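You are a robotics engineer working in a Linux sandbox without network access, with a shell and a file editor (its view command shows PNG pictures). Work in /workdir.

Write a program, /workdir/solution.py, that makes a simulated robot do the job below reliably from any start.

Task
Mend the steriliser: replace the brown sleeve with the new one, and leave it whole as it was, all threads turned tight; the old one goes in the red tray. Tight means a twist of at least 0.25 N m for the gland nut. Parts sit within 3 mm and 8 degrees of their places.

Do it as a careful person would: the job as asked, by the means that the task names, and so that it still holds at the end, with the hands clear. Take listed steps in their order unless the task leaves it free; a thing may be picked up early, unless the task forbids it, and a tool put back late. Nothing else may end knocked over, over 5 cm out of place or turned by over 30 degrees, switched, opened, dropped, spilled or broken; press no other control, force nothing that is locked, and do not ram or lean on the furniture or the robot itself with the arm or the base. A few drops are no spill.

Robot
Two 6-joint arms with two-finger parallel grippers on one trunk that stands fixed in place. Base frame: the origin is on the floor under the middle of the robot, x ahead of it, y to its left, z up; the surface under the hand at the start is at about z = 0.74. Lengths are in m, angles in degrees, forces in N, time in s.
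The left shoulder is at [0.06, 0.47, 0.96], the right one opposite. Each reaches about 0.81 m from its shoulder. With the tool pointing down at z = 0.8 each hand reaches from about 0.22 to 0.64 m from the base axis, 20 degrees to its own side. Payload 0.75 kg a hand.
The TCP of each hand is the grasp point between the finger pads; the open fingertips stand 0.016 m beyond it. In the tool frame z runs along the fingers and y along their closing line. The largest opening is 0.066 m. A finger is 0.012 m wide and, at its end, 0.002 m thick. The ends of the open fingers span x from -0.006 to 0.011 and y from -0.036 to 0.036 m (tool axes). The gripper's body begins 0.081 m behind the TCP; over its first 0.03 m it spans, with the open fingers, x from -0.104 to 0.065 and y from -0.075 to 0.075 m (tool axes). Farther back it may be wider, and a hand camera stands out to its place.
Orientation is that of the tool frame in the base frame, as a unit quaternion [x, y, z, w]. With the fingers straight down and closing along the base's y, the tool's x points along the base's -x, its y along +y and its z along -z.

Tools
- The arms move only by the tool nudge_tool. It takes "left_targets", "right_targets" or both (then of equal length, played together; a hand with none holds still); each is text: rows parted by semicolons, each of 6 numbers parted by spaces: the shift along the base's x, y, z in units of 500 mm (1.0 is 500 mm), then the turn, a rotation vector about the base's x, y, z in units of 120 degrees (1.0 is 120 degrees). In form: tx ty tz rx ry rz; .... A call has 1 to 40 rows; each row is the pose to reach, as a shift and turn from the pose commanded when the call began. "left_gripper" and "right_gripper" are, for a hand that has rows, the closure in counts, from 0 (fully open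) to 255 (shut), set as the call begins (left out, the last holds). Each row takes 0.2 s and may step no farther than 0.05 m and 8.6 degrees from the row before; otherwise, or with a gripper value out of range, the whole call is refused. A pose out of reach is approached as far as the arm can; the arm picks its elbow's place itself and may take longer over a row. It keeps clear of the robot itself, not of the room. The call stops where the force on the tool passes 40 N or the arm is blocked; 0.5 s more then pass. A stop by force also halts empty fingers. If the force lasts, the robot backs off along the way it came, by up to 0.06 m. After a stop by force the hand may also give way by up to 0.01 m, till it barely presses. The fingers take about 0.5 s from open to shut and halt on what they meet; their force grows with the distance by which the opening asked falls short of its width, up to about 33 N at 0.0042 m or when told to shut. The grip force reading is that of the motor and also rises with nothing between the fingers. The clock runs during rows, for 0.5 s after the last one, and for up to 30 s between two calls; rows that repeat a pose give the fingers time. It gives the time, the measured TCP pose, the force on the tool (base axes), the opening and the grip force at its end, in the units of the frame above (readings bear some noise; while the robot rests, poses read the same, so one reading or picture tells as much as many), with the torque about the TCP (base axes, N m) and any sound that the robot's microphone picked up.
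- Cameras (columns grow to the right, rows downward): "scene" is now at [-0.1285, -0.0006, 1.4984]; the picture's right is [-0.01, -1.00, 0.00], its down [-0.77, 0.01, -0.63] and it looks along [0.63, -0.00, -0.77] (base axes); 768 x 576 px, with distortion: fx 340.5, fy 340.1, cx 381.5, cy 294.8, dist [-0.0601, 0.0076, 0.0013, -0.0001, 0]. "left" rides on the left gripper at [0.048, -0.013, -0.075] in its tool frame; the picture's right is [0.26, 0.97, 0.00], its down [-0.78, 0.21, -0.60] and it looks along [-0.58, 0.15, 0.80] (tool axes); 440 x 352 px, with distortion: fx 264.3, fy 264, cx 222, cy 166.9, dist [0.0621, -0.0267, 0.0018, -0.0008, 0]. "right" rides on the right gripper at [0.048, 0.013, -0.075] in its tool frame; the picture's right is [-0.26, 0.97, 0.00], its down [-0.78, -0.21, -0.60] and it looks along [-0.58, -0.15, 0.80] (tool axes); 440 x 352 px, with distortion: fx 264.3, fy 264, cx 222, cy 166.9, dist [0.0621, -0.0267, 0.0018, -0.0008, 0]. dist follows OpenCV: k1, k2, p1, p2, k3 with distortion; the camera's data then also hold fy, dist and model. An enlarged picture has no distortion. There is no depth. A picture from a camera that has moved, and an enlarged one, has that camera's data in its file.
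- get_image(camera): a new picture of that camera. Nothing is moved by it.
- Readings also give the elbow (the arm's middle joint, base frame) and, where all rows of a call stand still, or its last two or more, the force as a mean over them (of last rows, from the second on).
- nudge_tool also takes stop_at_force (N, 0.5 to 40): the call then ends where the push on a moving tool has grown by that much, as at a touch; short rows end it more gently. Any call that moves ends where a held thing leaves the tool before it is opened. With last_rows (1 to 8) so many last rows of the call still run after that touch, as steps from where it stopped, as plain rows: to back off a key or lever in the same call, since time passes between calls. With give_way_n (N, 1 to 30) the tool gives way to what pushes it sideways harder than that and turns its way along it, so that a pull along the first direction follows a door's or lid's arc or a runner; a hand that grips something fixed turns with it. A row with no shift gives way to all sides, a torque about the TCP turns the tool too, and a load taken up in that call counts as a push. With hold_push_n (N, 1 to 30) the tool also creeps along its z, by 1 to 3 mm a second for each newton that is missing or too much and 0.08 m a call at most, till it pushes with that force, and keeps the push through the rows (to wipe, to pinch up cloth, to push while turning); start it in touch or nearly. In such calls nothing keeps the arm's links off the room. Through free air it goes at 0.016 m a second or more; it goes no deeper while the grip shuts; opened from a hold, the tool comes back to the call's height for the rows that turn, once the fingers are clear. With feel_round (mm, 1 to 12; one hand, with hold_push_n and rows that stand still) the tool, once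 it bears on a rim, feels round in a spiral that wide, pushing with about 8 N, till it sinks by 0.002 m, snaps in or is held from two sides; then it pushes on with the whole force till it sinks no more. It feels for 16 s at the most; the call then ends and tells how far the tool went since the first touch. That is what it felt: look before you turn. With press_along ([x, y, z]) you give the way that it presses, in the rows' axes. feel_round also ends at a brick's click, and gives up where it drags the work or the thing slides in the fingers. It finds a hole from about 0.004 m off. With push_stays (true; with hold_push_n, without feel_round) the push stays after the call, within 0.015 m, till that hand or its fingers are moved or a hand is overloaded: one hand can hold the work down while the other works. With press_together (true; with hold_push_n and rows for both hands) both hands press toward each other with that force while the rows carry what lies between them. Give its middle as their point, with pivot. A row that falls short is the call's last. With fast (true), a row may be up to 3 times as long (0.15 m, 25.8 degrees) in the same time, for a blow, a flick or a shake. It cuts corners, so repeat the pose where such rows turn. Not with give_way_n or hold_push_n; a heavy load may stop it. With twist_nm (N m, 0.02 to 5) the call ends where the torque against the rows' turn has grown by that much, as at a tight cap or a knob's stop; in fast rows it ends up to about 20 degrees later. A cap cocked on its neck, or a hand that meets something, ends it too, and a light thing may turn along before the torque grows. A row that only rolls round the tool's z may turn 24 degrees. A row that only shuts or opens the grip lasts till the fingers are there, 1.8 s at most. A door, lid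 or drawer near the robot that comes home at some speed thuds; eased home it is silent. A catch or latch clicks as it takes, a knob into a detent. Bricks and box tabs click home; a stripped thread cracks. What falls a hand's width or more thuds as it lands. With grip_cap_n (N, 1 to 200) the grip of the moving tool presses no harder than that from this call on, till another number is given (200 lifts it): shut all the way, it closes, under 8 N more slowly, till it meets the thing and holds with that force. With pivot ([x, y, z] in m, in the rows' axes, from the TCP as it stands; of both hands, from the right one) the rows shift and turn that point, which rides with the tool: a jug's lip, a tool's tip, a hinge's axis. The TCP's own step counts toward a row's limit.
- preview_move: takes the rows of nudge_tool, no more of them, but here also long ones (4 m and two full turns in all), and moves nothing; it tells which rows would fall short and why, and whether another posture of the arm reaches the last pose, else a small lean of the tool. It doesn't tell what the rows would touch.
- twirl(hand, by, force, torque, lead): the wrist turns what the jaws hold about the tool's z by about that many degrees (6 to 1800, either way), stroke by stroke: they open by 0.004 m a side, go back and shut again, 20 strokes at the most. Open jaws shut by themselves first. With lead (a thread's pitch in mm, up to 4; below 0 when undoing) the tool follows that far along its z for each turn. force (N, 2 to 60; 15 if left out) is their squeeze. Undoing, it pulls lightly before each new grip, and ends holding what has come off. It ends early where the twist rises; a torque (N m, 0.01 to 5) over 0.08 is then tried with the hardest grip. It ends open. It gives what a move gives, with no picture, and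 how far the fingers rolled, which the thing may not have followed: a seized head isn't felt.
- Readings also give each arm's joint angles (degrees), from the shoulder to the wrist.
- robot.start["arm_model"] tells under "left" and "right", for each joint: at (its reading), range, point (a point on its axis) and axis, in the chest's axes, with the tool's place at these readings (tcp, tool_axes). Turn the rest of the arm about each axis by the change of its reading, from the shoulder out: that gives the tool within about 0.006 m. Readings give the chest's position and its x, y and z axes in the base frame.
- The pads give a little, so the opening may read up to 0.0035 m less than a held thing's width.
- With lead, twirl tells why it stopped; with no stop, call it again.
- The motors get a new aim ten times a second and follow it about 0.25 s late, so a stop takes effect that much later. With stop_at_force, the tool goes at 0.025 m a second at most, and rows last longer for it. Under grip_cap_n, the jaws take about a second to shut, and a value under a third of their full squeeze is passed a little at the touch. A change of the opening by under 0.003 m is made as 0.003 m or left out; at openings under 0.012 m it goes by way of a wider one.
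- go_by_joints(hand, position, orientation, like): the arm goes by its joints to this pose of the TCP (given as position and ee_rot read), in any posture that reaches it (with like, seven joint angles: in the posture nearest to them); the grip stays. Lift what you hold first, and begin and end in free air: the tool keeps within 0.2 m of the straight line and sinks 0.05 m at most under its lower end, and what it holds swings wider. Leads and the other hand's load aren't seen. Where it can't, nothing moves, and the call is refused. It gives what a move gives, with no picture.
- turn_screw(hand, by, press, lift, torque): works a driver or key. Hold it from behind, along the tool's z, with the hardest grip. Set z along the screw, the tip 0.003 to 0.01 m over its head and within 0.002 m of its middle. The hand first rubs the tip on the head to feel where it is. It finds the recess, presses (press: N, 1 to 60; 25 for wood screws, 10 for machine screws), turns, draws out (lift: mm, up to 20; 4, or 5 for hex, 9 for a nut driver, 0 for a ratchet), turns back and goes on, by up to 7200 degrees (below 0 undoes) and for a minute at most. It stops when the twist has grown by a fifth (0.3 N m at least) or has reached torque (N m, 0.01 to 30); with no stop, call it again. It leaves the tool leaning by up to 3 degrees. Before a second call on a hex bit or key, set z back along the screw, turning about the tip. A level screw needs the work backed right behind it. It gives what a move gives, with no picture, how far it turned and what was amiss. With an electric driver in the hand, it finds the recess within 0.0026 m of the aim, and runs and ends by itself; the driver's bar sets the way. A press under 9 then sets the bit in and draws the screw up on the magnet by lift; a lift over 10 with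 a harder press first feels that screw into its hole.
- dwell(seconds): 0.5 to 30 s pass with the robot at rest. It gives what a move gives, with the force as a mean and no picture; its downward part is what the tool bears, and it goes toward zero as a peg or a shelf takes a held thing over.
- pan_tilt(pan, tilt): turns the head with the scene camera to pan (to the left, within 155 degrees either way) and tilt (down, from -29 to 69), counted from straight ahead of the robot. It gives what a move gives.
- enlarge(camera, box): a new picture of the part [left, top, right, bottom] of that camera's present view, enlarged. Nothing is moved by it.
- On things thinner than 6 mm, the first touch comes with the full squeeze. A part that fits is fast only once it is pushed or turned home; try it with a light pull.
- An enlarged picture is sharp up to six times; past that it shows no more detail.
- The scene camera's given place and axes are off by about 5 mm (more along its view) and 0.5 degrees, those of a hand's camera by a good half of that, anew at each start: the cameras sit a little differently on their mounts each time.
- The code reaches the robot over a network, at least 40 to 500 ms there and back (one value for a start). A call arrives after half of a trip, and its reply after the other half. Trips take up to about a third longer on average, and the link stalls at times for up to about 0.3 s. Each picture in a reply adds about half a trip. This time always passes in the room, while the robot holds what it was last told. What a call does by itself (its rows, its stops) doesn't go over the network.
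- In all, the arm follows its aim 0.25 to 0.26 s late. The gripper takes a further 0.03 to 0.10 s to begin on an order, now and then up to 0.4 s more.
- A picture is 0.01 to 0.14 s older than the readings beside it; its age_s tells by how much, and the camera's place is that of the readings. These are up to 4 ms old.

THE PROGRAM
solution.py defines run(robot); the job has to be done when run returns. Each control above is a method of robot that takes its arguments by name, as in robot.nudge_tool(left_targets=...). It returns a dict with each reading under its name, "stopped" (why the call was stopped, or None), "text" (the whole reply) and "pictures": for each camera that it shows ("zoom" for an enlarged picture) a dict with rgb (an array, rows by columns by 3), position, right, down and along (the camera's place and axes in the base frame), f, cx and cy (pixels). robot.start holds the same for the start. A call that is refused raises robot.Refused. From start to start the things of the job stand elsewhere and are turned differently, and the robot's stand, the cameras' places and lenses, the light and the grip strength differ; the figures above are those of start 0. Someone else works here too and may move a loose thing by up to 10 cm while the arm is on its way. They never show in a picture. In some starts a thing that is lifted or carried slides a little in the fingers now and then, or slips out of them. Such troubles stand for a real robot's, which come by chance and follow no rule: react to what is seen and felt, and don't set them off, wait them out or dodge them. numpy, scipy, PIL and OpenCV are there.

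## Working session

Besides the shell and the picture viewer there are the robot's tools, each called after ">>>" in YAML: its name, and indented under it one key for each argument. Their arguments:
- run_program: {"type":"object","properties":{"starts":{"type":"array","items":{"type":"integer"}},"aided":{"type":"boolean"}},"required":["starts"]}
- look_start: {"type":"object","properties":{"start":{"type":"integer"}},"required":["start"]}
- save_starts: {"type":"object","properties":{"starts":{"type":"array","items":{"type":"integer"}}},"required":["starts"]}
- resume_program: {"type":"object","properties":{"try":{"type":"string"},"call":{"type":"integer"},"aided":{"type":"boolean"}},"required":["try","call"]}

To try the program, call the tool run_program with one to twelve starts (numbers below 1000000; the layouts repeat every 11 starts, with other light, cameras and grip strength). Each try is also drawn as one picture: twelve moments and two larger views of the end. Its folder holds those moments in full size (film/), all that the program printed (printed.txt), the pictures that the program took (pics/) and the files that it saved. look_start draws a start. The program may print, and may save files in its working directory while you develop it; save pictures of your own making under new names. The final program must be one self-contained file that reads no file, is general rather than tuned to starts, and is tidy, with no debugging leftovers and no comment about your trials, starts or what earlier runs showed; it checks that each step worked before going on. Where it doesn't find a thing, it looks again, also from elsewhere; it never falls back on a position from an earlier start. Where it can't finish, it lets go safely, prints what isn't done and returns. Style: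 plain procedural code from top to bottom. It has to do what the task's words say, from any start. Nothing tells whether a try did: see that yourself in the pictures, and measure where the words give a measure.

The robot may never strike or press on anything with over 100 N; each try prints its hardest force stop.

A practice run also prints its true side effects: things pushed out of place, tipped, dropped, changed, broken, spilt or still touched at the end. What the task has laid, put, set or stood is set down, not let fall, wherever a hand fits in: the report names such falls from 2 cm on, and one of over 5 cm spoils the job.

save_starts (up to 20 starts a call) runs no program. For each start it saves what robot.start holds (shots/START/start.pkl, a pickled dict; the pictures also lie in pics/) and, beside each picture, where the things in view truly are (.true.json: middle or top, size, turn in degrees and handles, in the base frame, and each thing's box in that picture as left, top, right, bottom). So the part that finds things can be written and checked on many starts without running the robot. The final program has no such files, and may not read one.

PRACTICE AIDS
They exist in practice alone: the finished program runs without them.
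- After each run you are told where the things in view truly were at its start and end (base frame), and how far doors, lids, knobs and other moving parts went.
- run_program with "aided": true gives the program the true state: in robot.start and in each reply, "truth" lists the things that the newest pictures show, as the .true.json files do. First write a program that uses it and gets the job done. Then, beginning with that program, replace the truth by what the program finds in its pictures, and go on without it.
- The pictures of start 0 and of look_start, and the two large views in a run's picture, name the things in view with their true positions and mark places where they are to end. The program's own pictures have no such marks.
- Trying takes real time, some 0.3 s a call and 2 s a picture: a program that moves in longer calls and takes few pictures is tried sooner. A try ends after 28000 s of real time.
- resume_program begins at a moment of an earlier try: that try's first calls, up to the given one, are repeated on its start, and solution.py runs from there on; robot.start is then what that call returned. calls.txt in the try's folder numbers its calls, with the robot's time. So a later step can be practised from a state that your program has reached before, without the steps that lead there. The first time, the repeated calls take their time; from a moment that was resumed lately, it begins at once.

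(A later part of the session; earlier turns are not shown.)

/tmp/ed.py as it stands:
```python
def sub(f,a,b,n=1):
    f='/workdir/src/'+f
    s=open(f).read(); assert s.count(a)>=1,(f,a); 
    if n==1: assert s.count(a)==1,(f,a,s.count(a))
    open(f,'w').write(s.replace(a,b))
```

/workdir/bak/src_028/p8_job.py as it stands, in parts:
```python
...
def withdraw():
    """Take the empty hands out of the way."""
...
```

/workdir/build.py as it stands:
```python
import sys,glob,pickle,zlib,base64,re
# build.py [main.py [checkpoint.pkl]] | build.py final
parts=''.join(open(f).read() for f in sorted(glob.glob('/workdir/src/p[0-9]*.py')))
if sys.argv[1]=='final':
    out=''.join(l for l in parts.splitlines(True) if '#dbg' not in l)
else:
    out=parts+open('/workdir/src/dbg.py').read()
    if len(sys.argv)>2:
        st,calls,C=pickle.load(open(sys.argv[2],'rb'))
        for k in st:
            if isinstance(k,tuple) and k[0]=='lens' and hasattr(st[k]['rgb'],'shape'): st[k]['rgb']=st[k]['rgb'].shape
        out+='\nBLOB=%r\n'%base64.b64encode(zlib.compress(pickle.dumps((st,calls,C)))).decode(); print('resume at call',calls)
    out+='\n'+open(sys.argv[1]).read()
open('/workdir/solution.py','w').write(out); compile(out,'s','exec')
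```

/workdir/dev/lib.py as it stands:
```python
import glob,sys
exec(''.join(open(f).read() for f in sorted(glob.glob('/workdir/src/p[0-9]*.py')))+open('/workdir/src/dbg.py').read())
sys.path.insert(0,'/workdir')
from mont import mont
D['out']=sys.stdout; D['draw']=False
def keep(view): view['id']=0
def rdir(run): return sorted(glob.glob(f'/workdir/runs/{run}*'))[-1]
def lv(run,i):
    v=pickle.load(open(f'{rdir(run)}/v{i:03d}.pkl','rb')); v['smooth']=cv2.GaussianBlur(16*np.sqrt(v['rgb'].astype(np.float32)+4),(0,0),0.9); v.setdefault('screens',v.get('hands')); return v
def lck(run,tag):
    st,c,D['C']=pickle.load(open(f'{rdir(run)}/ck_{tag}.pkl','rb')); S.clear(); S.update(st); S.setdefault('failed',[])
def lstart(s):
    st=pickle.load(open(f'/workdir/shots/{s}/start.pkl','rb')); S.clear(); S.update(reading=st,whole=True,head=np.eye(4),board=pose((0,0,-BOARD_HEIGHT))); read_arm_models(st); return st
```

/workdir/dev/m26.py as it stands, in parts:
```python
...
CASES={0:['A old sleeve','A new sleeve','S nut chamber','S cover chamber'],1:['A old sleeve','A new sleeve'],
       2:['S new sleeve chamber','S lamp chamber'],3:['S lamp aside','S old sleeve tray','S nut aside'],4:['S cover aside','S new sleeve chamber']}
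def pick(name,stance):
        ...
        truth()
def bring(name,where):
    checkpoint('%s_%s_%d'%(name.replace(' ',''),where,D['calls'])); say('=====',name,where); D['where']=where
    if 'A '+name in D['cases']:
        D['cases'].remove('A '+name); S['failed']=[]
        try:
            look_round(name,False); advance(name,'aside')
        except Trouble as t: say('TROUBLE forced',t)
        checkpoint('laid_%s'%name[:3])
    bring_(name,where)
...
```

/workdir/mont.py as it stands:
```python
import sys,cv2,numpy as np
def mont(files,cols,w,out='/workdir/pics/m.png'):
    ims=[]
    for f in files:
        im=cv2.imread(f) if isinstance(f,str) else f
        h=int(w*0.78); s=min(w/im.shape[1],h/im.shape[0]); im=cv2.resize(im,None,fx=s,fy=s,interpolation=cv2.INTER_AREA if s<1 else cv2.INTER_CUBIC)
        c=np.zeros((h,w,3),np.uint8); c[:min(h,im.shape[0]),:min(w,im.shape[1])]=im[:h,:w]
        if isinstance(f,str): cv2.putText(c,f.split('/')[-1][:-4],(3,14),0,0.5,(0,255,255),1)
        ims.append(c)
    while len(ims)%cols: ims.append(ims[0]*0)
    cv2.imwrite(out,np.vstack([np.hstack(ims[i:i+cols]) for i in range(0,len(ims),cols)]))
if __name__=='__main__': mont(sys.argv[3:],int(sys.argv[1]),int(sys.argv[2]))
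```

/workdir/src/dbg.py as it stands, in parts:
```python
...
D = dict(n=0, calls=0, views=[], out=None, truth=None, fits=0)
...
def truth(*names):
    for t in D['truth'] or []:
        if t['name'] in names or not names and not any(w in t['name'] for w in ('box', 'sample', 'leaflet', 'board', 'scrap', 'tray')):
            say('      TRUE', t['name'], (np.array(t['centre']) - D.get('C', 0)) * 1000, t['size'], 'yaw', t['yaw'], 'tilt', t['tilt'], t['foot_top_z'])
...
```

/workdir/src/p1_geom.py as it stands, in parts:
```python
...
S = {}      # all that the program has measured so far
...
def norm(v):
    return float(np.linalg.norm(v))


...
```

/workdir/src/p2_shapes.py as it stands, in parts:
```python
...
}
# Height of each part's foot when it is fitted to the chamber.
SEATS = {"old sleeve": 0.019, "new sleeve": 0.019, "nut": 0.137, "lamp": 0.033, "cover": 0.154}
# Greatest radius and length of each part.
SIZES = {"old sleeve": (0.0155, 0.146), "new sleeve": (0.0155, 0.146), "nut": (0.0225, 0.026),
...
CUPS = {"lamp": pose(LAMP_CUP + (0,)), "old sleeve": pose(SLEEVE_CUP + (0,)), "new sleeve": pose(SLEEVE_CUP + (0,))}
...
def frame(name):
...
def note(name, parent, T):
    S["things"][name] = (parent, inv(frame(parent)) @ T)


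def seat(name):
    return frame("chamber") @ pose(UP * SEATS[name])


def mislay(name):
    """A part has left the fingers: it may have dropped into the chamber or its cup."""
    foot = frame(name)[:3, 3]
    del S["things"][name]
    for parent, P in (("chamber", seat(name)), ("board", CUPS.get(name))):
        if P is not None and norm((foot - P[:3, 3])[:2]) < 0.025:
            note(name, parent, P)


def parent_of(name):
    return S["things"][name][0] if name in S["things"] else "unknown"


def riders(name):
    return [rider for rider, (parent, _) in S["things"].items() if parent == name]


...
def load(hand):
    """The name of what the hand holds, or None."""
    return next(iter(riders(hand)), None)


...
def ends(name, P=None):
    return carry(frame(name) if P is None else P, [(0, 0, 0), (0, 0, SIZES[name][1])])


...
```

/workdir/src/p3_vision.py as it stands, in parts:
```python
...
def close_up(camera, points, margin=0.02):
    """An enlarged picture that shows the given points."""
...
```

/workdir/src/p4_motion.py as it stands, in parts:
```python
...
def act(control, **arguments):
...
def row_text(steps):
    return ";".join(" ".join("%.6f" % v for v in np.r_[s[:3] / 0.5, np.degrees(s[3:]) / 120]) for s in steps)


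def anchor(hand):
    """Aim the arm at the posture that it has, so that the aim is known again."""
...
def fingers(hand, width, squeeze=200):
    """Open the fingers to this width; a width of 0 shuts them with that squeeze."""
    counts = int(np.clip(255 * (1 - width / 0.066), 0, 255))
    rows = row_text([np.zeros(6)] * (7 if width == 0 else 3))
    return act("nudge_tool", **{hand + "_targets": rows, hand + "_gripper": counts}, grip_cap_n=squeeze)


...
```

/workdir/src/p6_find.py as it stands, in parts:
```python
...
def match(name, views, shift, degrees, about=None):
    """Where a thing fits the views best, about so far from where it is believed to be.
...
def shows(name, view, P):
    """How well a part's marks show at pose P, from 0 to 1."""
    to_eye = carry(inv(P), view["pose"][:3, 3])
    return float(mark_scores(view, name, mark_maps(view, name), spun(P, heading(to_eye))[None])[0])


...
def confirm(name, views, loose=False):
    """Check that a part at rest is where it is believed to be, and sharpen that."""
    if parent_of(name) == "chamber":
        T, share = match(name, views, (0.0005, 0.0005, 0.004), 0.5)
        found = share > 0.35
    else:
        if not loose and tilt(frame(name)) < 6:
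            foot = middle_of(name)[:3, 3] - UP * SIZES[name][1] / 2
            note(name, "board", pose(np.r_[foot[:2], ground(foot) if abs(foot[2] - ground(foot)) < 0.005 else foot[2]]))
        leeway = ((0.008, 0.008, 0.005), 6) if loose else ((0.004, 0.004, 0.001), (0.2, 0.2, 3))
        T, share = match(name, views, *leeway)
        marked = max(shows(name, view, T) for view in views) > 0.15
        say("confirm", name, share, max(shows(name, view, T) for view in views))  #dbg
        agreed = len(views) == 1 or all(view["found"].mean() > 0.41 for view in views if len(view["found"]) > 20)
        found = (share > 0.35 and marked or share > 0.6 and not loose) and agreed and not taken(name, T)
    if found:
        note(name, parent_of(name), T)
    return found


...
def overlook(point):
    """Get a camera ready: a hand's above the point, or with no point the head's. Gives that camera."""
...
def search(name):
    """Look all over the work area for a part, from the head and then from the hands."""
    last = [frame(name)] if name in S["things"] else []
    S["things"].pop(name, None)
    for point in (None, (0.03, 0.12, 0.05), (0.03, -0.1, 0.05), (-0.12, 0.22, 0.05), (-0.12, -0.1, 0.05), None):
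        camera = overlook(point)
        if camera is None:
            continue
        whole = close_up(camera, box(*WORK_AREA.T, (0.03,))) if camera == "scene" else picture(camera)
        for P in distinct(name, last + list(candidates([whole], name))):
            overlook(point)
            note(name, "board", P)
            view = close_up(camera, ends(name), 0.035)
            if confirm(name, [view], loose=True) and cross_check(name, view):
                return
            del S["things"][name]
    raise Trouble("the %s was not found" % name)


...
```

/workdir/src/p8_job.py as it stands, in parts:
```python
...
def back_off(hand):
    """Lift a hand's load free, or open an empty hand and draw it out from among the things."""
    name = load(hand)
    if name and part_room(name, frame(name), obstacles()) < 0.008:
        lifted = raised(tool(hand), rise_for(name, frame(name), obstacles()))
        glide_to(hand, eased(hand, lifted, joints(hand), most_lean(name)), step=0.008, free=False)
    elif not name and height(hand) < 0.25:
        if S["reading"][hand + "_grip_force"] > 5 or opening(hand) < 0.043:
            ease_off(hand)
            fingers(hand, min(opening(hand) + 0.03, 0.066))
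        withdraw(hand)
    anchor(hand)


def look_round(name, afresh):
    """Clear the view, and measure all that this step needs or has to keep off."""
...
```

>>> run_program:
  starts: [55,56,57,58,59]
  aided: true

```text
start 55: the program ran to its end; ended at 1092 s after 607 calls; force stops 0; side effects: none; picture: runs/036_start55/film.png
truly, at the start (base frame, m): new sleeve middle [0.421, 0.11, 0.823], turned -56.0 degrees; gland nut middle [0.436, -0.04, 0.9], turned -90.0 degrees; lamp cover middle [0.436, -0.04, 0.921], turned -90.0 degrees; scrap top [0.406, -0.235, 0.754], turned -90.0 degrees; lamp chamber middle [0.436, -0.04, 0.822], turned -90.0 degrees; beige work board middle [0.391, -0.04, 0.775], turned -90.0 degrees; red tray middle [0.406, -0.235, 0.765], turned -90.0 degrees; blue water sample middle [0.396, -0.395, 0.754], turned -178.0 degrees
truly, at the end (base frame, m): lamp tube middle [0.435, -0.041, 0.857], turned -91.0 degrees; gland nut middle [0.436, -0.042, 0.9], turned -179.0 degrees; lamp cover middle [0.436, -0.042, 0.921], turned -32.0 degrees; brown sleeve middle [0.407, -0.232, 0.768], turned -87.0 degrees; scrap top [0.406, -0.234, 0.754], turned -90.0 degrees; brown sample box left front ear middle [0.309, -0.482, 0.741], turned to -0.0 degrees (shut 90.0, open 0.0); blue water sample middle [0.396, -0.395, 0.754], turned -178.0 degrees; brown sample box inner wall middle [0.262, -0.585, 0.741], turned to 0.0 degrees (shut 90.0, open 0.0); brown sample box left side middle [0.399, -0.482, 0.741], turned to 0.0 degrees (shut 90.0, open 0.0); brown sample box wall top middle [0.286, -0.585, 0.741], turned to -0.0 degrees (shut 90.0, open 0.0); brown sample box front wall middle [0.311, -0.585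, 0.741], turned to -0.0 degrees (shut 90.0, open 0.0); brown sample box middle [0.399, -0.585, 0.741], turned -90.0 degrees; red tray middle [0.406, -0.234, 0.765], turned -90.0 degrees; brown sample box left back ear middle [0.487, -0.482, 0.741], turned to 0.0 degrees (shut 90.0, open 0.0)
truly, parts that move: brown sample box left front ear turns from 90 (shut) to 0 (open) degrees: -0 at the start, -0 to -0 on the way, -0 at the end; brown sample box left side turns from 90 (shut) to 0 (open) degrees: 0 at the start, 0 to 0 on the way, 0 at the end; brown sample box inner wall turns from 90 (shut) to 0 (open) degrees: 0 at the start, 0 to 0 on the way, 0 at the end; brown sample box wall top turns from 90 (shut) to 0 (open) degrees: -0 at the start, -0 to -0 on the way, -0 at the end; brown sample box front wall turns from 90 (shut) to 0 (open) degrees: -0 at the start, -0 to -0 on the way, -0 at the end; brown sample box left back ear turns from 90 (shut) to 0 (open) degrees: 0 at the start, 0 to 0 on the way, 0 at the end; brown sample box right front ear turns from 90 (shut) to 0 (open) degrees: -0 at the start, -0 to -0 on the way, -0 at the end; brown sample box back wall turns from 90 (shut) to 0 (open) degrees: -0 at the start, -0 to -0 on the way, -0 at the end
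layout 0 ['A old sleeve', 'A new sleeve', 'S nut chamber', 'S cover chamber']
Trying again: the nut slipped out of the fingers
Trying again: the cover slipped out of the fingers
The steriliser is mended.

start 56: the program ran to its end; ended at 912 s after 496 calls; force stops 0; side effects: none; picture: runs/036_start56/film.png
truly, at the start (base frame, m): new sleeve middle [0.548, 0.157, 0.794], turned 67.0 degrees; gland nut middle [0.386, 0.11, 0.9], turned -90.0 degrees; lamp cover middle [0.386, 0.11, 0.921], turned -90.0 degrees; scrap top [0.356, -0.085, 0.754], turned -90.0 degrees; lamp chamber middle [0.386, 0.11, 0.822], turned -90.0 degrees; red tray middle [0.356, -0.085, 0.765], turned -90.0 degrees; beige work board middle [0.341, 0.11, 0.775], turned -90.0 degrees; blue water sample middle [0.346, -0.245, 0.754], turned -178.0 degrees; steriliser leaflet middle [0.664, 0.082, 0.873], turned -82.0 degrees; brown sample box left front ear middle [0.259, -0.332, 0.741], turned to -0.0 degrees (shut 90.0, open 0.0); brown sample box left side middle [0.349, -0.332, 0.741], turned to 0.0 degrees (shut 90.0, open 0.0)
truly, at the end (base frame, m): new sleeve middle [0.383, 0.109, 0.842], turned -18.0 degrees; gland nut middle [0.384, 0.11, 0.9], turned -60.0 degrees; lamp cover middle [0.384, 0.11, 0.921], turned -100.0 degrees; brown sleeve middle [0.36, -0.081, 0.768], turned -157.0 degrees; scrap top [0.356, -0.085, 0.754], turned -90.0 degrees; brown sample box front wall middle [0.261, -0.435, 0.741], turned to -0.0 degrees (shut 90.0, open 0.0); brown sample box wall top middle [0.236, -0.435, 0.741], turned to -0.0 degrees (shut 90.0, open 0.0); brown sample box inner wall middle [0.212, -0.435, 0.741], turned to 0.0 degrees (shut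 90.0, open 0.0); brown sample box middle [0.349, -0.435, 0.741], turned -90.0 degrees; brown sample box right front ear middle [0.259, -0.538, 0.741], turned to -0.0 degrees (shut 90.0, open 0.0); brown sample box left front ear middle [0.259, -0.332, 0.741], turned to -0.0 degrees (shut 90.0, open 0.0); brown sample box right side middle [0.349, -0.538, 0.741], turned to 0.0 degrees (shut 90.0, open 0.0); brown sample box left side middle [0.349, -0.332, 0.741], turned to 0.0 degrees (shut 90.0, open 0.0); red water sample middle [0.286, -0.635, 0.754], turned 174.0 degrees; brown sample box back wall middle [0.438, -0.435, 0.741], turned to -0.0 degrees (shut 90.0, open 0.0); blue water sample middle [0.346, -0.245, 0.754], turned -178.0 degrees
truly, parts that move: brown sample box left front ear turns from 90 (shut) to 0 (open) degrees: -0 at the start, -0 to -0 on the way, -0 at the end; brown sample box left side turns from 90 (shut) to 0 (open) degrees: 0 at the start, 0 to 0 on the way, 0 at the end; brown sample box front wall turns from 90 (shut) to 0 (open) degrees: -0 at the start, -0 to -0 on the way, -0 at the end; brown sample box wall top turns from 90 (shut) to 0 (open) degrees: -0 at the start, -0 to -0 on the way, -0 at the end; brown sample box inner wall turns from 90 (shut) to 0 (open) degrees: 0 at the start, 0 to 0 on the way, 0 at the end; brown sample box right front ear turns from 90 (shut) to 0 (open) degrees: -0 at the start, -0 to -0 on the way, -0 at the end; brown sample box right side turns from 90 (shut) to 0 (open) degrees: 0 at the start, 0 to 0 on the way, 0 at the end; brown sample box back wall turns from 90 (shut) to 0 (open) degrees: -0 at the start, -0 to -0 on the way, -0 at the end
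layout 1 ['A old sleeve', 'A new sleeve']
The steriliser is mended.

start 57: the program ran to its end; ended at 1049 s after 584 calls; force stops 0; side effects: none; picture: runs/036_start57/film.png
truly, at the start (base frame, m): new sleeve middle [0.538, 0.267, 0.823], turned 131.0 degrees; gland nut middle [0.436, 0.16, 0.9], turned -90.0 degrees; lamp cover middle [0.436, 0.16, 0.921], turned -90.0 degrees; scrap top [0.406, -0.035, 0.754], turned -90.0 degrees; red tray middle [0.406, -0.035, 0.765], turned -90.0 degrees; lamp chamber middle [0.436, 0.16, 0.822], turned -90.0 degrees; blue water sample middle [0.396, -0.195, 0.754], turned -178.0 degrees; beige work board middle [0.391, 0.16, 0.775], turned -90.0 degrees; brown sample box left front ear middle [0.309, -0.282, 0.741], turned to -0.0 degrees (shut 90.0, open 0.0); brown sample box left side middle [0.399, -0.282, 0.741], turned to 0.0 degrees (shut 90.0, open 0.0)
truly, at the end (base frame, m): new sleeve middle [0.436, 0.158, 0.842], turned 146.0 degrees; lamp tube middle [0.436, 0.158, 0.857], turned -72.0 degrees; gland nut middle [0.436, 0.157, 0.9], turned 5.0 degrees; lamp cover middle [0.436, 0.157, 0.921], turned -90.0 degrees; brown sleeve middle [0.408, -0.036, 0.768], turned -83.0 degrees; scrap top [0.406, -0.035, 0.754], turned -90.0 degrees; brown sample box inner wall middle [0.262, -0.385, 0.741], turned to 0.0 degrees (shut 90.0, open 0.0); brown sample box wall top middle [0.286, -0.385, 0.741], turned to -0.0 degrees (shut 90.0, open 0.0); brown sample box front wall middle [0.311, -0.385, 0.741], turned to -0.0 degrees (shut 90.0, open 0.0); brown sample box right front ear middle [0.309, -0.488, 0.741], turned to -0.0 degrees (shut 90.0, open 0.0); red water sample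 middle [0.336, -0.585, 0.754], turned 174.0 degrees; brown sample box middle [0.399, -0.385, 0.741], turned -90.0 degrees; brown sample box right side middle [0.399, -0.488, 0.741], turned to 0.0 degrees (shut 90.0, open 0.0); brown sample box left front ear middle [0.309, -0.282, 0.741], turned to -0.0 degrees (shut 90.0, open 0.0); brown sample box left side middle [0.399, -0.282, 0.741], turned to 0.0 degrees (shut 90.0, open 0.0); brown sample box back wall middle [0.488, -0.385, 0.741], turned to -0.0 degrees (shut 90.0, open 0.0)
truly, parts that move: brown sample box left front ear turns from 90 (shut) to 0 (open) degrees: -0 at the start, -0 to -0 on the way, -0 at the end; brown sample box left side turns from 90 (shut) to 0 (open) degrees: 0 at the start, 0 to 0 on the way, 0 at the end; brown sample box left back ear turns from 90 (shut) to 0 (open) degrees: 0 at the start, 0 to 0 on the way, 0 at the end; brown sample box inner wall turns from 90 (shut) to 0 (open) degrees: 0 at the start, 0 to 0 on the way, 0 at the end; brown sample box right front ear turns from 90 (shut) to 0 (open) degrees: -0 at the start, -0 to -0 on the way, -0 at the end; brown sample box wall top turns from 90 (shut) to 0 (open) degrees: -0 at the start, -0 to -0 on the way, -0 at the end; brown sample box front wall turns from 90 (shut) to 0 (open) degrees: -0 at the start, -0 to -0 on the way, -0 at the end; brown sample box right side turns from 90 (shut) to 0 (open) degrees: 0 at the start, 0 to 0 on the way, 0 at the end
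layout 2 ['S new sleeve chamber', 'S lamp chamber']
Trying again: the new sleeve slipped out of the fingers
Trying again: the new sleeve is not where it was
Trying again: the nut is not where it was
Trying again: the lamp slipped out of the fingers
The steriliser is mended.

start 58: the program ran to its end; ended at 1677 s after 948 calls; force stops 1, the hardest at 45 N; side effects: uv chamber was pushed out of place; picture: runs/036_start58/film.png
truly, at the start (base frame, m): new sleeve middle [0.406, 0.173, 0.823], turned 124.0 degrees; gland nut middle [0.436, 0.06, 0.9], turned -90.0 degrees; lamp cover middle [0.436, 0.06, 0.921], turned -90.0 degrees; scrap top [0.406, -0.135, 0.754], turned -90.0 degrees; red tray middle [0.406, -0.135, 0.765], turned -90.0 degrees; lamp chamber middle [0.436, 0.06, 0.822], turned -90.0 degrees; beige work board middle [0.391, 0.06, 0.775], turned -90.0 degrees; blue water sample middle [0.397, -0.295, 0.754], turned -178.0 degrees; brown sample box left front ear middle [0.309, -0.382, 0.741], turned to -0.0 degrees (shut 90.0, open 0.0); brown sample box left side middle [0.399, -0.382, 0.741], turned to 0.0 degrees (shut 90.0, open 0.0)
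truly, at the end (base frame, m): new sleeve middle [0.407, 0.174, 0.823], turned 124.0 degrees; lamp tube middle [0.289, 0.209, 0.861], turned 95.0 degrees; gland nut middle [0.289, 0.21, 0.906], turned 13.0 degrees; lamp cover middle [0.253, 0.077, 0.766], turned -95.0 degrees; scrap top [0.406, -0.134, 0.754], turned -90.0 degrees; brown sample box inner wall middle [0.262, -0.485, 0.741], turned to 0.0 degrees (shut 90.0, open 0.0); brown sample box wall top middle [0.286, -0.485, 0.741], turned to -0.0 degrees (shut 90.0, open 0.0); brown sample box front wall middle [0.311, -0.485, 0.741], turned to -0.0 degrees (shut 90.0, open 0.0); brown sample box left front ear middle [0.309, -0.382, 0.741], turned to -0.0 degrees (shut 90.0, open 0.0); lamp chamber middle [0.289, 0.21, 0.822], turned -52.0 degrees; brown sample box middle [0.399, -0.485, 0.741], turned -90.0 degrees; brown sample box left side middle [0.399, -0.382, 0.741], turned to 0.0 degrees (shut 90.0, open 0.0); brown sample box right front ear middle [0.309, -0.588, 0.741], turned to -0.0 degrees (shut 90.0, open 0.0); blue water sample middle [0.397, -0.295, 0.754], turned -178.0 degrees; brown sample box right side middle [0.4, -0.588, 0.741], turned to 0.0 degrees (shut 90.0, open 0.0); brown sample box back wall middle [0.488, -0.485, 0.741], turned to -0.0 degrees (shut 90.0, open 0.0)
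truly, parts that move: brown sample box left front ear turns from 90 (shut) to 0 (open) degrees: -0 at the start, -0 to -0 on the way, -0 at the end; brown sample box left side turns from 90 (shut) to 0 (open) degrees: 0 at the start, 0 to 0 on the way, 0 at the end; brown sample box inner wall turns from 90 (shut) to 0 (open) degrees: 0 at the start, 0 to 0 on the way, 0 at the end; brown sample box wall top turns from 90 (shut) to 0 (open) degrees: -0 at the start, -0 to -0 on the way, -0 at the end; brown sample box front wall turns from 90 (shut) to 0 (open) degrees: -0 at the start, -0 to -0 on the way, -0 at the end; brown sample box right front ear turns from 90 (shut) to 0 (open) degrees: -0 at the start, -0 to -0 on the way, -0 at the end; brown sample box right side turns from 90 (shut) to 0 (open) degrees: 0 at the start, 0 to 0 on the way, 0 at the end; brown sample box back wall turns from 90 (shut) to 0 (open) degrees: -0 at the start, -0 to -0 on the way, -0 at the end
layout 3 ['S lamp aside', 'S old sleeve tray', 'S nut aside']
Trying again: the lamp slipped out of the fingers
Trying again: the lamp was not found
Trying again: the lamp was not found
Trying again: the lamp was not found
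Trying again: the lamp was not found
Trying again: the lamp was not found
Trying again: the lamp was not found
Trying again: the lamp was not found
Trying again: the lamp was not found
Trying again: the left arm was stopped on its way
Trying again: the nut slipped out of the fingers
Trying again: the chamber was not found
Trying again: the chamber was not found
Trying again: the chamber was not found
Trying again: the chamber was not found
Trying again: the chamber was not found
Trying again: the chamber was not found
Trying again: the chamber was not found
Stopped: the nut did not get to its place
Not done: undo the gland nut; lay the brown sleeve in the red tray; fit the new sleeve; tighten the gland nut; put the lamp back; press the cover on; see that the brown sleeve still lies in the tray

start 59: the program ran to its end; ended at 840 s after 516 calls; force stops 15, the hardest at 52 N; side effects: uv chamber was pushed out of place; uv sleeve old is still touched; uv nut is still touched; picture: runs/036_start59/film.png
truly, at the start (base frame, m): new sleeve middle [0.412, 0.214, 0.823], turned -66.0 degrees; gland nut middle [0.436, 0.06, 0.9], turned -90.0 degrees; lamp cover middle [0.436, 0.06, 0.921], turned -90.0 degrees; scrap top [0.406, -0.135, 0.754], turned -90.0 degrees; lamp chamber middle [0.436, 0.06, 0.822], turned -90.0 degrees; red tray middle [0.406, -0.135, 0.765], turned -90.0 degrees; beige work board middle [0.391, 0.06, 0.775], turned -90.0 degrees; blue water sample middle [0.397, -0.295, 0.754], turned -178.0 degrees; steriliser leaflet middle [0.666, 0.134, 0.873], turned -92.0 degrees; brown sample box left front ear middle [0.309, -0.382, 0.741], turned to -0.0 degrees (shut 90.0, open 0.0)
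truly, at the end (base frame, m): new sleeve middle [0.453, 0.298, 0.761], turned -25.0 degrees; lamp tube middle [0.368, 0.083, 0.9], turned -16.0 degrees; gland nut middle [0.372, 0.101, 0.938], turned -116.0 degrees; lamp cover middle [0.375, 0.104, 0.961], turned -74.0 degrees; brown sleeve middle [0.366, 0.106, 0.842], turned 128.0 degrees; scrap top [0.406, -0.136, 0.754], turned -90.0 degrees; lamp chamber middle [0.367, 0.106, 0.822], turned -81.0 degrees; beige work board middle [0.39, 0.06, 0.775], turned -90.0 degrees; red tray middle [0.406, -0.136, 0.765], turned -90.0 degrees; steriliser leaflet middle [0.666, 0.134, 0.873], turned -92.0 degrees; brown sample box inner wall middle [0.262, -0.485, 0.741], turned to 0.0 degrees (shut 90.0, open 0.0); brown sample box wall top middle [0.286, -0.485, 0.741], turned to -0.0 degrees (shut 90.0, open 0.0); brown sample box front wall middle [0.311, -0.485, 0.741], turned to -0.0 degrees (shut 90.0, open 0.0); brown sample box left front ear middle [0.309, -0.382, 0.741], turned to -0.0 degrees (shut 90.0, open 0.0); brown sample box middle [0.399, -0.485, 0.741], turned -90.0 degrees; brown sample box left side middle [0.399, -0.382, 0.741], turned to 0.0 degrees (shut 90.0, open 0.0)
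truly, parts that move: brown sample box left front ear turns from 90 (shut) to 0 (open) degrees: -0 at the start, -0 to -0 on the way, -0 at the end; brown sample box left side turns from 90 (shut) to 0 (open) degrees: 0 at the start, 0 to 0 on the way, 0 at the end; brown sample box inner wall turns from 90 (shut) to 0 (open) degrees: 0 at the start, 0 to 0 on the way, 0 at the end; brown sample box wall top turns from 90 (shut) to 0 (open) degrees: -0 at the start, -0 to -0 on the way, -0 at the end; brown sample box front wall turns from 90 (shut) to 0 (open) degrees: -0 at the start, -0 to -0 on the way, -0 at the end; brown sample box right front ear turns from 90 (shut) to 0 (open) degrees: -0 at the start, -0 to -0 on the way, -0 at the end; brown sample box right side turns from 90 (shut) to 0 (open) degrees: 0 at the start, 0 to 0 on the way, 0 at the end; brown sample box back wall turns from 90 (shut) to 0 (open) degrees: -0 at the start, -0 to -0 on the way, -0 at the end
layout 4 ['S cover aside', 'S new sleeve chamber']
Trying again: the cover slipped out of the fingers
Trying again: the lamp was not found
Trying again: the left arm was stopped on its way
Trying again: the chamber is not where it was
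Trying again: the chamber is not where it was
Trying again: the nut does not go in
Trying again: the left hand met something
Trying again: the left arm was stopped on its way
Trying again: the left hand met something
Trying again: the left arm was stopped on its way
Trying again: the left arm was stopped on its way
Stopped: the nut did not get to its place
Not done: undo the gland nut; lay the brown sleeve in the red tray; fit the new sleeve; tighten the gland nut; put the lamp back; press the cover on; see that the brown sleeve still lies in the tray
The left hand is not clear: the left arm was stopped on its way
```

```bash
cd /workdir; sed -n '/INJECT SLIP/,$p' runs/036_start58/out.txt | grep -v "^settle\|^ \[\|^plan" | cut -c1-210 | head -24; echo; echo ======59; sed -n '/INJECT SLIP/,$p' runs/036_start59/out.txt | grep -v "^settle\|^ \[\|^plan" | cut -c1-210 | head -48
```

```text
INJECT SLIP S lamp aside
  #99 t194 nudge_ l {'left_gripper': 0} p [ -2.9   3.7 328.7] F [-1.1, 1.1, -1.4] Tz 0.02 o 0.0655 0.0
  #100 t196 nudge_ l {'left_gripper': 255} p [ -2.7   3.7 328.9] F [-0.7, 0.2, 0.6] Tz 0.0 o 0.0 22.4
      TRUE new sleeve [-30. 113.  73.] [0.031, 0.031, 0.146] yaw 124.0 tilt 0 [0.75, 0.896]
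      TRUE lamp tube [  0.  -1. 107.] [0.028, 0.028, 0.148] yaw -93.0 tilt 0 [0.783, 0.931]
      TRUE gland nut [  0.   0. 150.] [0.046, 0.046, 0.026] yaw -90.0 tilt 0 [0.887, 0.913]
      TRUE lamp cover [-130.   -1.   16.] [0.042, 0.042, 0.033] yaw -130.0 tilt 0 [0.75, 0.783]
      TRUE brown sleeve [ 0.  0. 92.] [0.031, 0.031, 0.146] yaw -90.0 tilt 0 [0.769, 0.915]
      TRUE lamp chamber [ 0.  0. 72.] [0.13, 0.1, 0.145] yaw -90.0 tilt 0 [0.75, 0.895]
match lamp [(101, 195, 0.21), (102, 44, 0.22)] 0.21 moved [-0.27 -1.08  7.07  1.06  0.9   0.01] 
match lamp [(101, 204, 0.3), (102, 39, 0.18)] 0.28 moved [-9.38  2.4   3.73  4.08  6.26  0.16] 
travel left 11 0.004 15
  #103 t203 nudge_ l  p [-80.8 177.9 226.8] F [-0.7, 0.7, -0.3] Tz -0.06 o 0.0 23.2
TROUBLE the lamp slipped out of the fingers
CHECKPOINT t103 103
  #104 t205 nudge_ l  p [-81.9 177.4 226.4] F [0.2, -0.4, -2.9] Tz -0.04 o 0.0 22.7
  #105 t206 nudge_ l {'left_gripper': 139, 'grip_cap_n': 200} p [-81.7 177.1 227. ] F [0.2, -0.6, -2.7] Tz 0.0 o 0.0299 0.1
  #106 t208 nudge_ l  p [-113.   182.8  285.4] F [-0.6, 1.9, -2.1] Tz -0.1 o 0.0299 0.1
  #107 t209 go_by_ l  p [-113.   182.8  285.5] F [-0.5, 0.4, 0.2] Tz -0.04 o 0.0299 0.1
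  #108 t210 go_by_ r  p [-177.6 -501.9  365.2] F [1.0, -0.1, 1.5] Tz 0.0 o 0.066 0.1
travel left 1 0.0975 9
  #109 t213 nudge_ l  p [-174.4  379.7  362.9] F [-1.6, -0.4, -2.3] Tz -0.01 o 0.0299 0.1
match chamber [(110, 605, 0.61)] 0.61 moved [ 0.04 -0.   -0.   -0.    0.   -0.01] 
match tray [(111, 186, 0.69)] 0.69 moved [ 0.   -0.   -0.02  0.    0.   -0.02] 

======59
INJECT SLIP S cover aside
  #71 t148 nudge_ l {'left_gripper': 0} p [  1.    0.5 208.2] F [-0.2, 0.3, -2.3] Tz 0.02 o 0.066 0.2
  #72 t150 nudge_ l {'left_gripper': 255} p [  0.7   0.2 209. ] F [1.3, -2.0, -1.3] Tz 0.01 o 0.0 24.3
      TRUE new sleeve [-24. 154.  73.] [0.031, 0.031, 0.146] yaw -66.0 tilt 0 [0.75, 0.896]
      TRUE gland nut [  0.   0. 150.] [0.046, 0.046, 0.026] yaw -90.0 tilt 0 [0.887, 0.913]
      TRUE lamp cover [  0.   0. 172.] [0.042, 0.042, 0.033] yaw -90.0 tilt 0 [0.905, 0.938]
      TRUE lamp chamber [ 0.  0. 72.] [0.13, 0.1, 0.145] yaw -90.0 tilt 0 [0.75, 0.895]
match cover [(73, 77, 0.56), (74, 72, 0.72)] 0.64 moved [-0.35 -1.14  0.04 -1.07 -0.86  0.  ] ERR [ 0.  -0.6 30.1] tilt 0.6/0
travel left 18 0.0021 21
  #75 t158 nudge_ l  p [-130.6    0.4   56.5] F [0.9, -2.1, 2.1] Tz -0.02 o 0.0 24.4
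TROUBLE the cover slipped out of the fingers
CHECKPOINT t75 75
  #76 t160 nudge_ l  p [-130.9    0.7   56.3] F [-1.8, 2.6, -1.6] Tz 0.0 o 0.0 24.2
  #77 t161 nudge_ l {'left_gripper': 139, 'grip_cap_n': 200} p [-130.4   -0.    56.6] F [1.0, -1.1, 0.4] Tz 0.01 o 0.03 0.2
  #78 t163 nudge_ l  p [-131.2   11.4  109.6] F [0.7, -2.3, -2.1] Tz 0.0 o 0.03 0.1
  #79 t164 go_by_ l  p [-130.4   10.6  109.8] F [1.3, -2.5, -0.6] Tz -0.01 o 0.03 0.2
  #80 t165 go_by_ r  p [-165.8 -508.6  365.7] F [0.2, -0.2, -0.2] Tz 0.0 o 0.066 0.1
travel left 1 0.003 16
  #81 t169 nudge_ l  p [-160.9  374.   367.8] F [3.3, 0.1, 3.1] Tz -0.03 o 0.03 0.0
match chamber [(82, 586, 0.59)] 0.59 moved [-0.1   0.04 -0.   -0.    0.   -0.05] 
match tray [(83, 182, 0.67)] 0.67 moved [-1.25 -0.03  0.02 -0.   -0.    0.01] 
match new sleeve [(84, 223, 0.69)] 0.69 moved [-0.11 -0.1  -0.15 -0.08  0.1   0.04] ERR [-0.2 -0.  -0.2] tilt 0.1/0
confirm new sleeve 0.6867 0.8629
cand cover [1.81 1.69 1.68 1.64 1.49 1.49 1.38 1.38 1.37 1.35 1.33 1.2 ] [[209.38 -50.01   0.   266.29]
match cover [(86, 107, 0.39)] 0.39 moved [-0.53 -0.7  -0.89  1.08  4.01 -0.02] ERR [ 210.   -51.  -166.4] tilt 4.2/0
confirm cover 0.3925 1.0
travel right 1 0.1591 15
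  #87 t177 nudge_ r  p [ 133.1 -272.2  251.3] F [-3.7, -1.9, -2.8] Tz -0.04 o 0.066 0.0
cand cover [2.16 2.11 2.   1.93 1.84 1.81 1.8  1.78 1.75 1.67 1.6  1.59] [[218.73 118.44   0.   132.57]
match cover [(86, 104, 0.3), (89, 151, 0.22)] 0.25 moved [ 0.58  0.69 -0.68  7.76  4.81  0.15] ERR [ 220.7  116.9 -166.4] tilt 9.1/0
confirm cover 0.2513 0.9406
match cover [(86, 108, 0.52), (90, 184, 0.1)] 0.25 moved [-8.94  2.51  7.67  0.97  4.4   0.  ] ERR [ 202.3  -48.8 -158.9] tilt 8.7/0
confirm cover 0.2539 0.9869
travel right 1 0.1542 15
  #91 t185 nudge_ r  p [-167.5 -506.9  367.7] F [0.4, -0.7, 2.4] Tz 0.04 o 0.066 0.0
confirm cover 0.0 0.9476
match cover [(93, 103, 0.36)] 0.36 moved [ 4.03  3.46  3.    4.82  9.55 -0.18] ERR [ 234.9  119.1 -162.8] tilt 10.7/0
confirm cover 0.3594 0.8743
travel left 1 0.1602 14
  #94 t190 nudge_ l  p [165.8 306.6 255.1] F [-7.0, 0.1, -3.3] Tz -0.02 o 0.03 0.1
cand cover [2.43 2.32 2.28 2.25 2.24 2.21 2.19 1.98 1.95 1.91 1.89 1.88] [[228.8  -52.19   0.   205.05]
match cover [(93, 106, 0.43), (96, 0, 0.0)] 0.43 moved [-15.73   4.    -4.69   1.2    2.13   0.04] ERR [ 213.7  -48.5 -170.2] tilt 2.4/0
confirm cover 0.434 1.0
match cover [(93, 108, 0.43), (96, 0, 0.0)] 0.43 moved [-3.48 -2.05 -0.24  0.01  0.   -0.  ] ERR [ 210.2  -50.6 -165.7] tilt 0.0/0
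confirm cover 0.4259 1.0
CHECKPOINT lamp_aside_96 96
===== lamp aside
travel left 1 0.1571 14
```

```bash
cd /workdir && cat > dev/t26.py <<'E'
exec(open('/workdir/dev/lib.py').read())
import glob,os,re,collections
def say(*a): pass
R=collections.defaultdict(list)
for r in sorted(glob.glob('/workdir/runs/03[23]_*')):
    run=os.path.basename(r); txt=open(r+'/out.txt').read()
    for tag,absent,present in (('cover_aside',None,'cover'),('lamp_aside','cover','lamp'),('nut_aside','lamp','nut'),('newsleeve_chamber','old sleeve',None),('nut_chamber','nut','new sleeve'),('lamp_chamber','lamp','nut'),('cover_chamber','cover','lamp')):
        m=re.search(r'CHECKPOINT %s \d+\n.*?match chamber \[\((\d+),'%tag,txt,re.S)
        if not m: continue
        v=lv(run,int(m.group(1)))
        for name,isin in ((absent,0),(present,1)):
            if name is None: continue
            lck(run,tag); note(name,'chamber',seat(name))
            T,share=match(name,[v],(0.0005,0.0005,0.004),0.5)
            R[name.split()[-1],isin].append((share,(T[2,3]-seat(name)[2,3])*1000,shows(name,v,T),len(v['found'])))
for k in sorted(R):
    a=np.array(R[k]); print(k,len(a),'share',np.percentile(a[:,0],[0,10,50,90,100]),'dz',np.percentile(a[:,1],[0,10,50,90,100]).round(1),'marks',np.percentile(a[:,2],[0,10,50,90,100]),'n',a[:,3].mean().round())
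pickle.dump(dict(R),open('/tmp/seat_stats.pkl','wb'))
E
python3 dev/t26.py; grep -h "^match" runs/03[2-6]_*/out.txt | grep -B0 "), (" | head -0; python3 - <<'E'
import glob,re
for r in sorted(glob.glob('/workdir/runs/03[3-6]_*')):
    L=open(r+'/out.txt').read().split('\n')
    for a,b in zip(L,L[1:]):
        m=re.match(r'match ([a-z ]+) \[\((\d+), (\d+), ([\d.]+)\), \((\d+), (\d+), ([\d.]+)\)\] ([\d.]+)',a)
        if m and b.startswith('confirm') and min(int(m.group(3)),int(m.group(6)))<60 and float(m.group(8))>.35: print(r[-11:],a[:150])
E
```

```text
('cover', 0) 39 share [0.11 0.17 0.22 0.27 0.33] dz [-14.1  -4.9  -1.8  -0.7  15.8] marks [0.   0.   0.   0.   0.11] n 107.0
('cover', 1) 22 share [0.65 0.66 0.69 0.75 0.77] dz [-0.4 -0.2 -0.   0.1  0.7] marks [0.26 0.32 0.56 0.76 0.92] n 150.0
('lamp', 0) 39 share [0.17 0.21 0.28 0.34 0.39] dz [-8.9  3.3  3.7  4.4  6.5] marks [0.05 0.07 0.11 0.18 0.22] n 87.0
('lamp', 1) 39 share [0.6  0.66 0.69 0.71 0.72] dz [-2.  -1.  -0.7  0.   1.2] marks [0.22 0.24 0.32 0.42 0.45] n 89.0
('nut', 0) 17 share [0.21 0.22 0.26 0.28 0.29] dz [-3.1 -2.9 -2.6 -2.2 -2.1] marks [0.   0.   0.01 0.04 0.07] n 176.0
('nut', 1) 39 share [0.57 0.63 0.69 0.73 0.77] dz [-0.3 -0.3 -0.2 -0.   0.3] marks [1. 1. 1. 1. 1.] n 182.0
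('sleeve', 0) 18 share [0.15 0.2  0.27 0.4  0.48] dz [-8.4 -5.7 -3.   0.8  1. ] marks [0.   0.01 0.04 0.14 0.17] n 87.0
('sleeve', 1) 17 share [0.51 0.58 0.69 0.74 0.75] dz [-1.2 -0.6  0.1  0.6  0.9] marks [0.3  0.33 0.41 0.51 0.55] n 111.0
036_start57 match new sleeve [(280, 241, 0.55), (283, 0, 0.0)] 0.55 moved [-6.28 -1.67 -1.93 -0.77  2.64  0.07] ERR [ 36.3  13.5 -11.1] tilt 19.5/0
036_start57 match new sleeve [(280, 241, 0.55), (283, 0, 0.0)] 0.55 moved [-0.08  0.    0.03 -0.    0.01  0.05] ERR [ 36.2  13.5 -11.1] tilt 19.5/0
036_start58 match lamp [(515, 15, 0.47), (520, 140, 0.36)] 0.37 moved [15.22 -3.77 10.23 -0.15 -6.28 -3.27] ERR [ 14.6  43.9 -28.3] tilt 31.8/0
036_start58 match lamp [(744, 25, 0.72), (749, 123, 0.31)] 0.38 moved [-3.23 -4.67  7.97  3.22 -0.8   0.47] ERR [ 20.4  83.5 -45.9] tilt 48.9/0
036_start59 match cover [(93, 106, 0.43), (96, 0, 0.0)] 0.43 moved [-15.73   4.    -4.69   1.2    2.13   0.04] ERR [ 213.7  -48.5 -170.2] tilt 2.4/0
036_start59 match cover [(93, 108, 0.43), (96, 0, 0.0)] 0.43 moved [-3.48 -2.05 -0.24  0.01  0.   -0.  ] ERR [ 210.2  -50.6 -165.7] tilt 0.0/0
036_start59 match lamp [(123, 21, 0.33), (127, 59, 0.45)] 0.42 moved [-3.81 -2.27 -1.28 -0.63  0.16 -0.21] 
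036_start59 match lamp [(158, 0, 0.0), (161, 41, 0.49)] 0.49 moved [ 0.96 -2.99 -3.54  7.19 -0.85  3.58] 
036_start59 match lamp [(158, 0, 0.0), (161, 31, 0.7)] 0.7 moved [-2.3  -0.23 -0.04  0.   -0.01  1.49] 
036_start59 match cover [(172, 106, 0.48), (175, 0, 0.0)] 0.48 moved [-15.28  -2.95  -7.87  -3.02   2.49  -0.37] ERR [ 217.4  -49.5 -173.4] tilt 3.9/0
036_start59 match cover [(172, 107, 0.45), (175, 0, 0.0)] 0.45 moved [ 0.09 -0.74 -0.09  0.    0.   -0.  ] ERR [ 217.5  -50.3 -173.5] tilt 0.0/0
036_start59 match lamp [(195, 37, 0.2), (199, 88, 0.67)] 0.53 moved [26.13  1.21 12.72  4.35 -9.23 -3.41] 
036_start59 match lamp [(224, 54, 0.44), (228, 220, 0.38)] 0.39 moved [ 4.97 -5.16 -3.25  0.93 -1.9  -2.17] 
```

```bash
cd /workdir && cat > /tmp/e3.py <<'E'
exec(open('/tmp/ed.py').read())
sub('p2_shapes.py','''def mislay(name):
    """A part has left the fingers: it may have dropped into the chamber or its cup."""
    foot = frame(name)[:3, 3]
    del S["things"][name]
    for parent, P in (("chamber", seat(name)), ("board", CUPS.get(name))):
        if P is not None and norm((foot - P[:3, 3])[:2]) < 0.025:
            note(name, parent, P)
''','''def mislay(name):
    """A part has left the fingers; a long one is looked for in its cup first."""
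    del S["things"][name]
    if name in CUPS:
        note(name, "board", CUPS[name])
''')
sub('p2_shapes.py','''# Height of each part's foot when it is fitted to the chamber.
SEATS = {"old sleeve": 0.019, "new sleeve": 0.019, "nut": 0.137, "lamp": 0.033, "cover": 0.154}
''','''# Height of each part's foot when it is fitted to the chamber, and how many parts go in before it.
SEATS = {"old sleeve": 0.019, "new sleeve": 0.019, "nut": 0.137, "lamp": 0.033, "cover": 0.154}
ORDER = {"old sleeve": 0, "new sleeve": 0, "nut": 1, "lamp": 2, "cover": 3}
''')
sub('p6_find.py','''    """Check that a part at rest is where it is believed to be, and sharpen that."""
    if parent_of(name) == "chamber":
        T, share = match(name, views, (0.0005, 0.0005, 0.004), 0.5)
        found = share > 0.35
''','''    """Check that a part at rest is where it is believed to be, and sharpen that; a loose guess needs more proof."""
    if parent_of(name) == "chamber":
        T, share = match(name, views, (0.0005, 0.0005, 0.004), 0.5)
        say("seated", name, share, shows(name, views[0], T))  #dbg
        found = share + shows(name, views[0], T) / 2 > (0.58 if loose else 0.45)
''')
sub('p6_find.py','''        agreed = len(views) == 1 or all(view["found"].mean() > 0.41 for view in views if len(view["found"]) > 20)
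''','''        agreed = len(views) == 1 or all(len(view["found"]) > 40 and view["found"].mean() > 0.41 for view in views)
''')
sub('p6_find.py','''    """Look all over the work area for a part, from the head and then from the hands."""
    last = [frame(name)] if name in S["things"] else []
    S["things"].pop(name, None)
''','''    """Look for a part on the chamber, and then all over the work area, from the head and from the hands."""
    last = [frame(name)] if parent_of(name) == "board" else []
    S["things"].pop(name, None)
    if len(riders("chamber")) == ORDER[name]:
        note(name, "chamber", seat(name))
        if confirm(name, [close_up(overlook(None), ends(name), 0.025)], loose=True):
            return
        del S["things"][name]
''')
sub('p8_job.py','''        withdraw(hand)
    anchor(hand)
''','''        withdraw(hand)
    if not name:
        fingers(hand, 0.066)
    anchor(hand)
''')
E
python3 /tmp/e3.py && cat > dev/t27.py <<'E'
exec(open('/workdir/dev/lib.py').read())
import glob,os,re,collections
def say(*a): pass
R=collections.defaultdict(list)
for r in sorted(glob.glob('/workdir/runs/03[0-3]_*')):
    run=os.path.basename(r)
    if not os.path.exists(r+'/out.txt'): continue
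    txt=open(r+'/out.txt').read()
    for tag,name in (('cover_aside','cover'),('lamp_aside','lamp'),('nut_aside','nut')):
        m=re.search(r'CHECKPOINT %s \d+\n.*?match %s \[\((\d+),'%(tag,name),txt,re.S)
        if not m: continue
        v=lv(run,int(m.group(1))); lck(run,tag)
        T,share=match(name,[v],(0.0005,0.0005,0.004),0.5); R[name].append((share,shows(name,v,T),share+shows(name,v,T)/2))
    for tag,name,nxt in (('nut_chamber','new sleeve','nut_chamber'),('oldsleeve_tray','old sleeve',0)):
        if nxt:
            m=re.findall(r'match %s \[\((\d+), \d+, [\d.]+\)\]'%name,txt.split('CHECKPOINT nut_chamber')[0]) if 'CHECKPOINT nut_chamber' in txt else None
            if not m: continue
            v=lv(run,int(m[-1])); lck(run,tag)
        else:
            m=re.search(r'CHECKPOINT oldsleeve_tray \d+\n.*?match old sleeve \[\((\d+),',txt,re.S)
            if not m: continue
            v=lv(run,int(m.group(1))); lck(run,'nut_aside'); del S['things']['nut']
        T,share=match(name,[v],(0.0005,0.0005,0.004),0.5); R[name].append((share,shows(name,v,T),share+shows(name,v,T)/2))
for k in sorted(R):
    a=np.array(R[k]); print(k,len(a),*[np.percentile(a[:,i],[0,10,50,100]) for i in range(3)])
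E
python3 dev/t27.py
```

```text
cover 22 [0.66 0.66 0.69 0.78] [0.25 0.32 0.55 0.88] [0.89 0.91 0.98 1.11]
lamp 22 [0.64 0.66 0.68 0.7 ] [0.2  0.23 0.34 0.44] [0.77 0.79 0.85 0.9 ]
new sleeve 17 [0.5  0.52 0.68 0.75] [0.28 0.32 0.42 0.57] [0.64 0.7  0.86 1.01]
nut 22 [0.58 0.64 0.68 0.74] [1. 1. 1. 1.] [1.08 1.14 1.18 1.24]
old sleeve 20 [0.24 0.54 0.7  0.88] [0.18 0.19 0.23 0.26] [0.34 0.65 0.83 0.99]
```

```bash
cd /workdir && grep -h -m1 "^match old sleeve" runs/03[0-3]_*/out.txt | awk '{print $7}' | sort -n | head -3; python3 - <<'E'
s=open('/workdir/dev/m26.py').read()
s=s.replace("4:['S cover aside','S new sleeve chamber']}","4:['S cover aside','S new sleeve chamber'],5:['M old sleeve tray','M lamp chamber'],6:['M cover aside','M nut aside'],7:['M new sleeve chamber','M nut chamber']}")
s=s.replace("def bring(name,where):","""follow_=follow
def follow(hand,path,**o):
    name=load(hand); key='M %s %s'%(name,D.get('where'))
    if key in D['cases'] and len(path)>8 and o.get('free',True):
        D['cases'].remove(key); say('INJECT SLIP',key); k=int(len(path)*.75)
        follow_(hand,path[:k+1],**o)
        for c in (0,255): act('nudge_tool',**{hand+'_targets':row_text([np.zeros(6)]*4),hand+'_gripper':c})
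        truth(); path=path[k:]
    return follow_(hand,path,**o)
def bring(name,where):""")
open('/workdir/dev/m26.py','w').write(s)
E
python3 build.py dev/m26.py
```

```text
[-0.04
[-0.05
[-0.06
```

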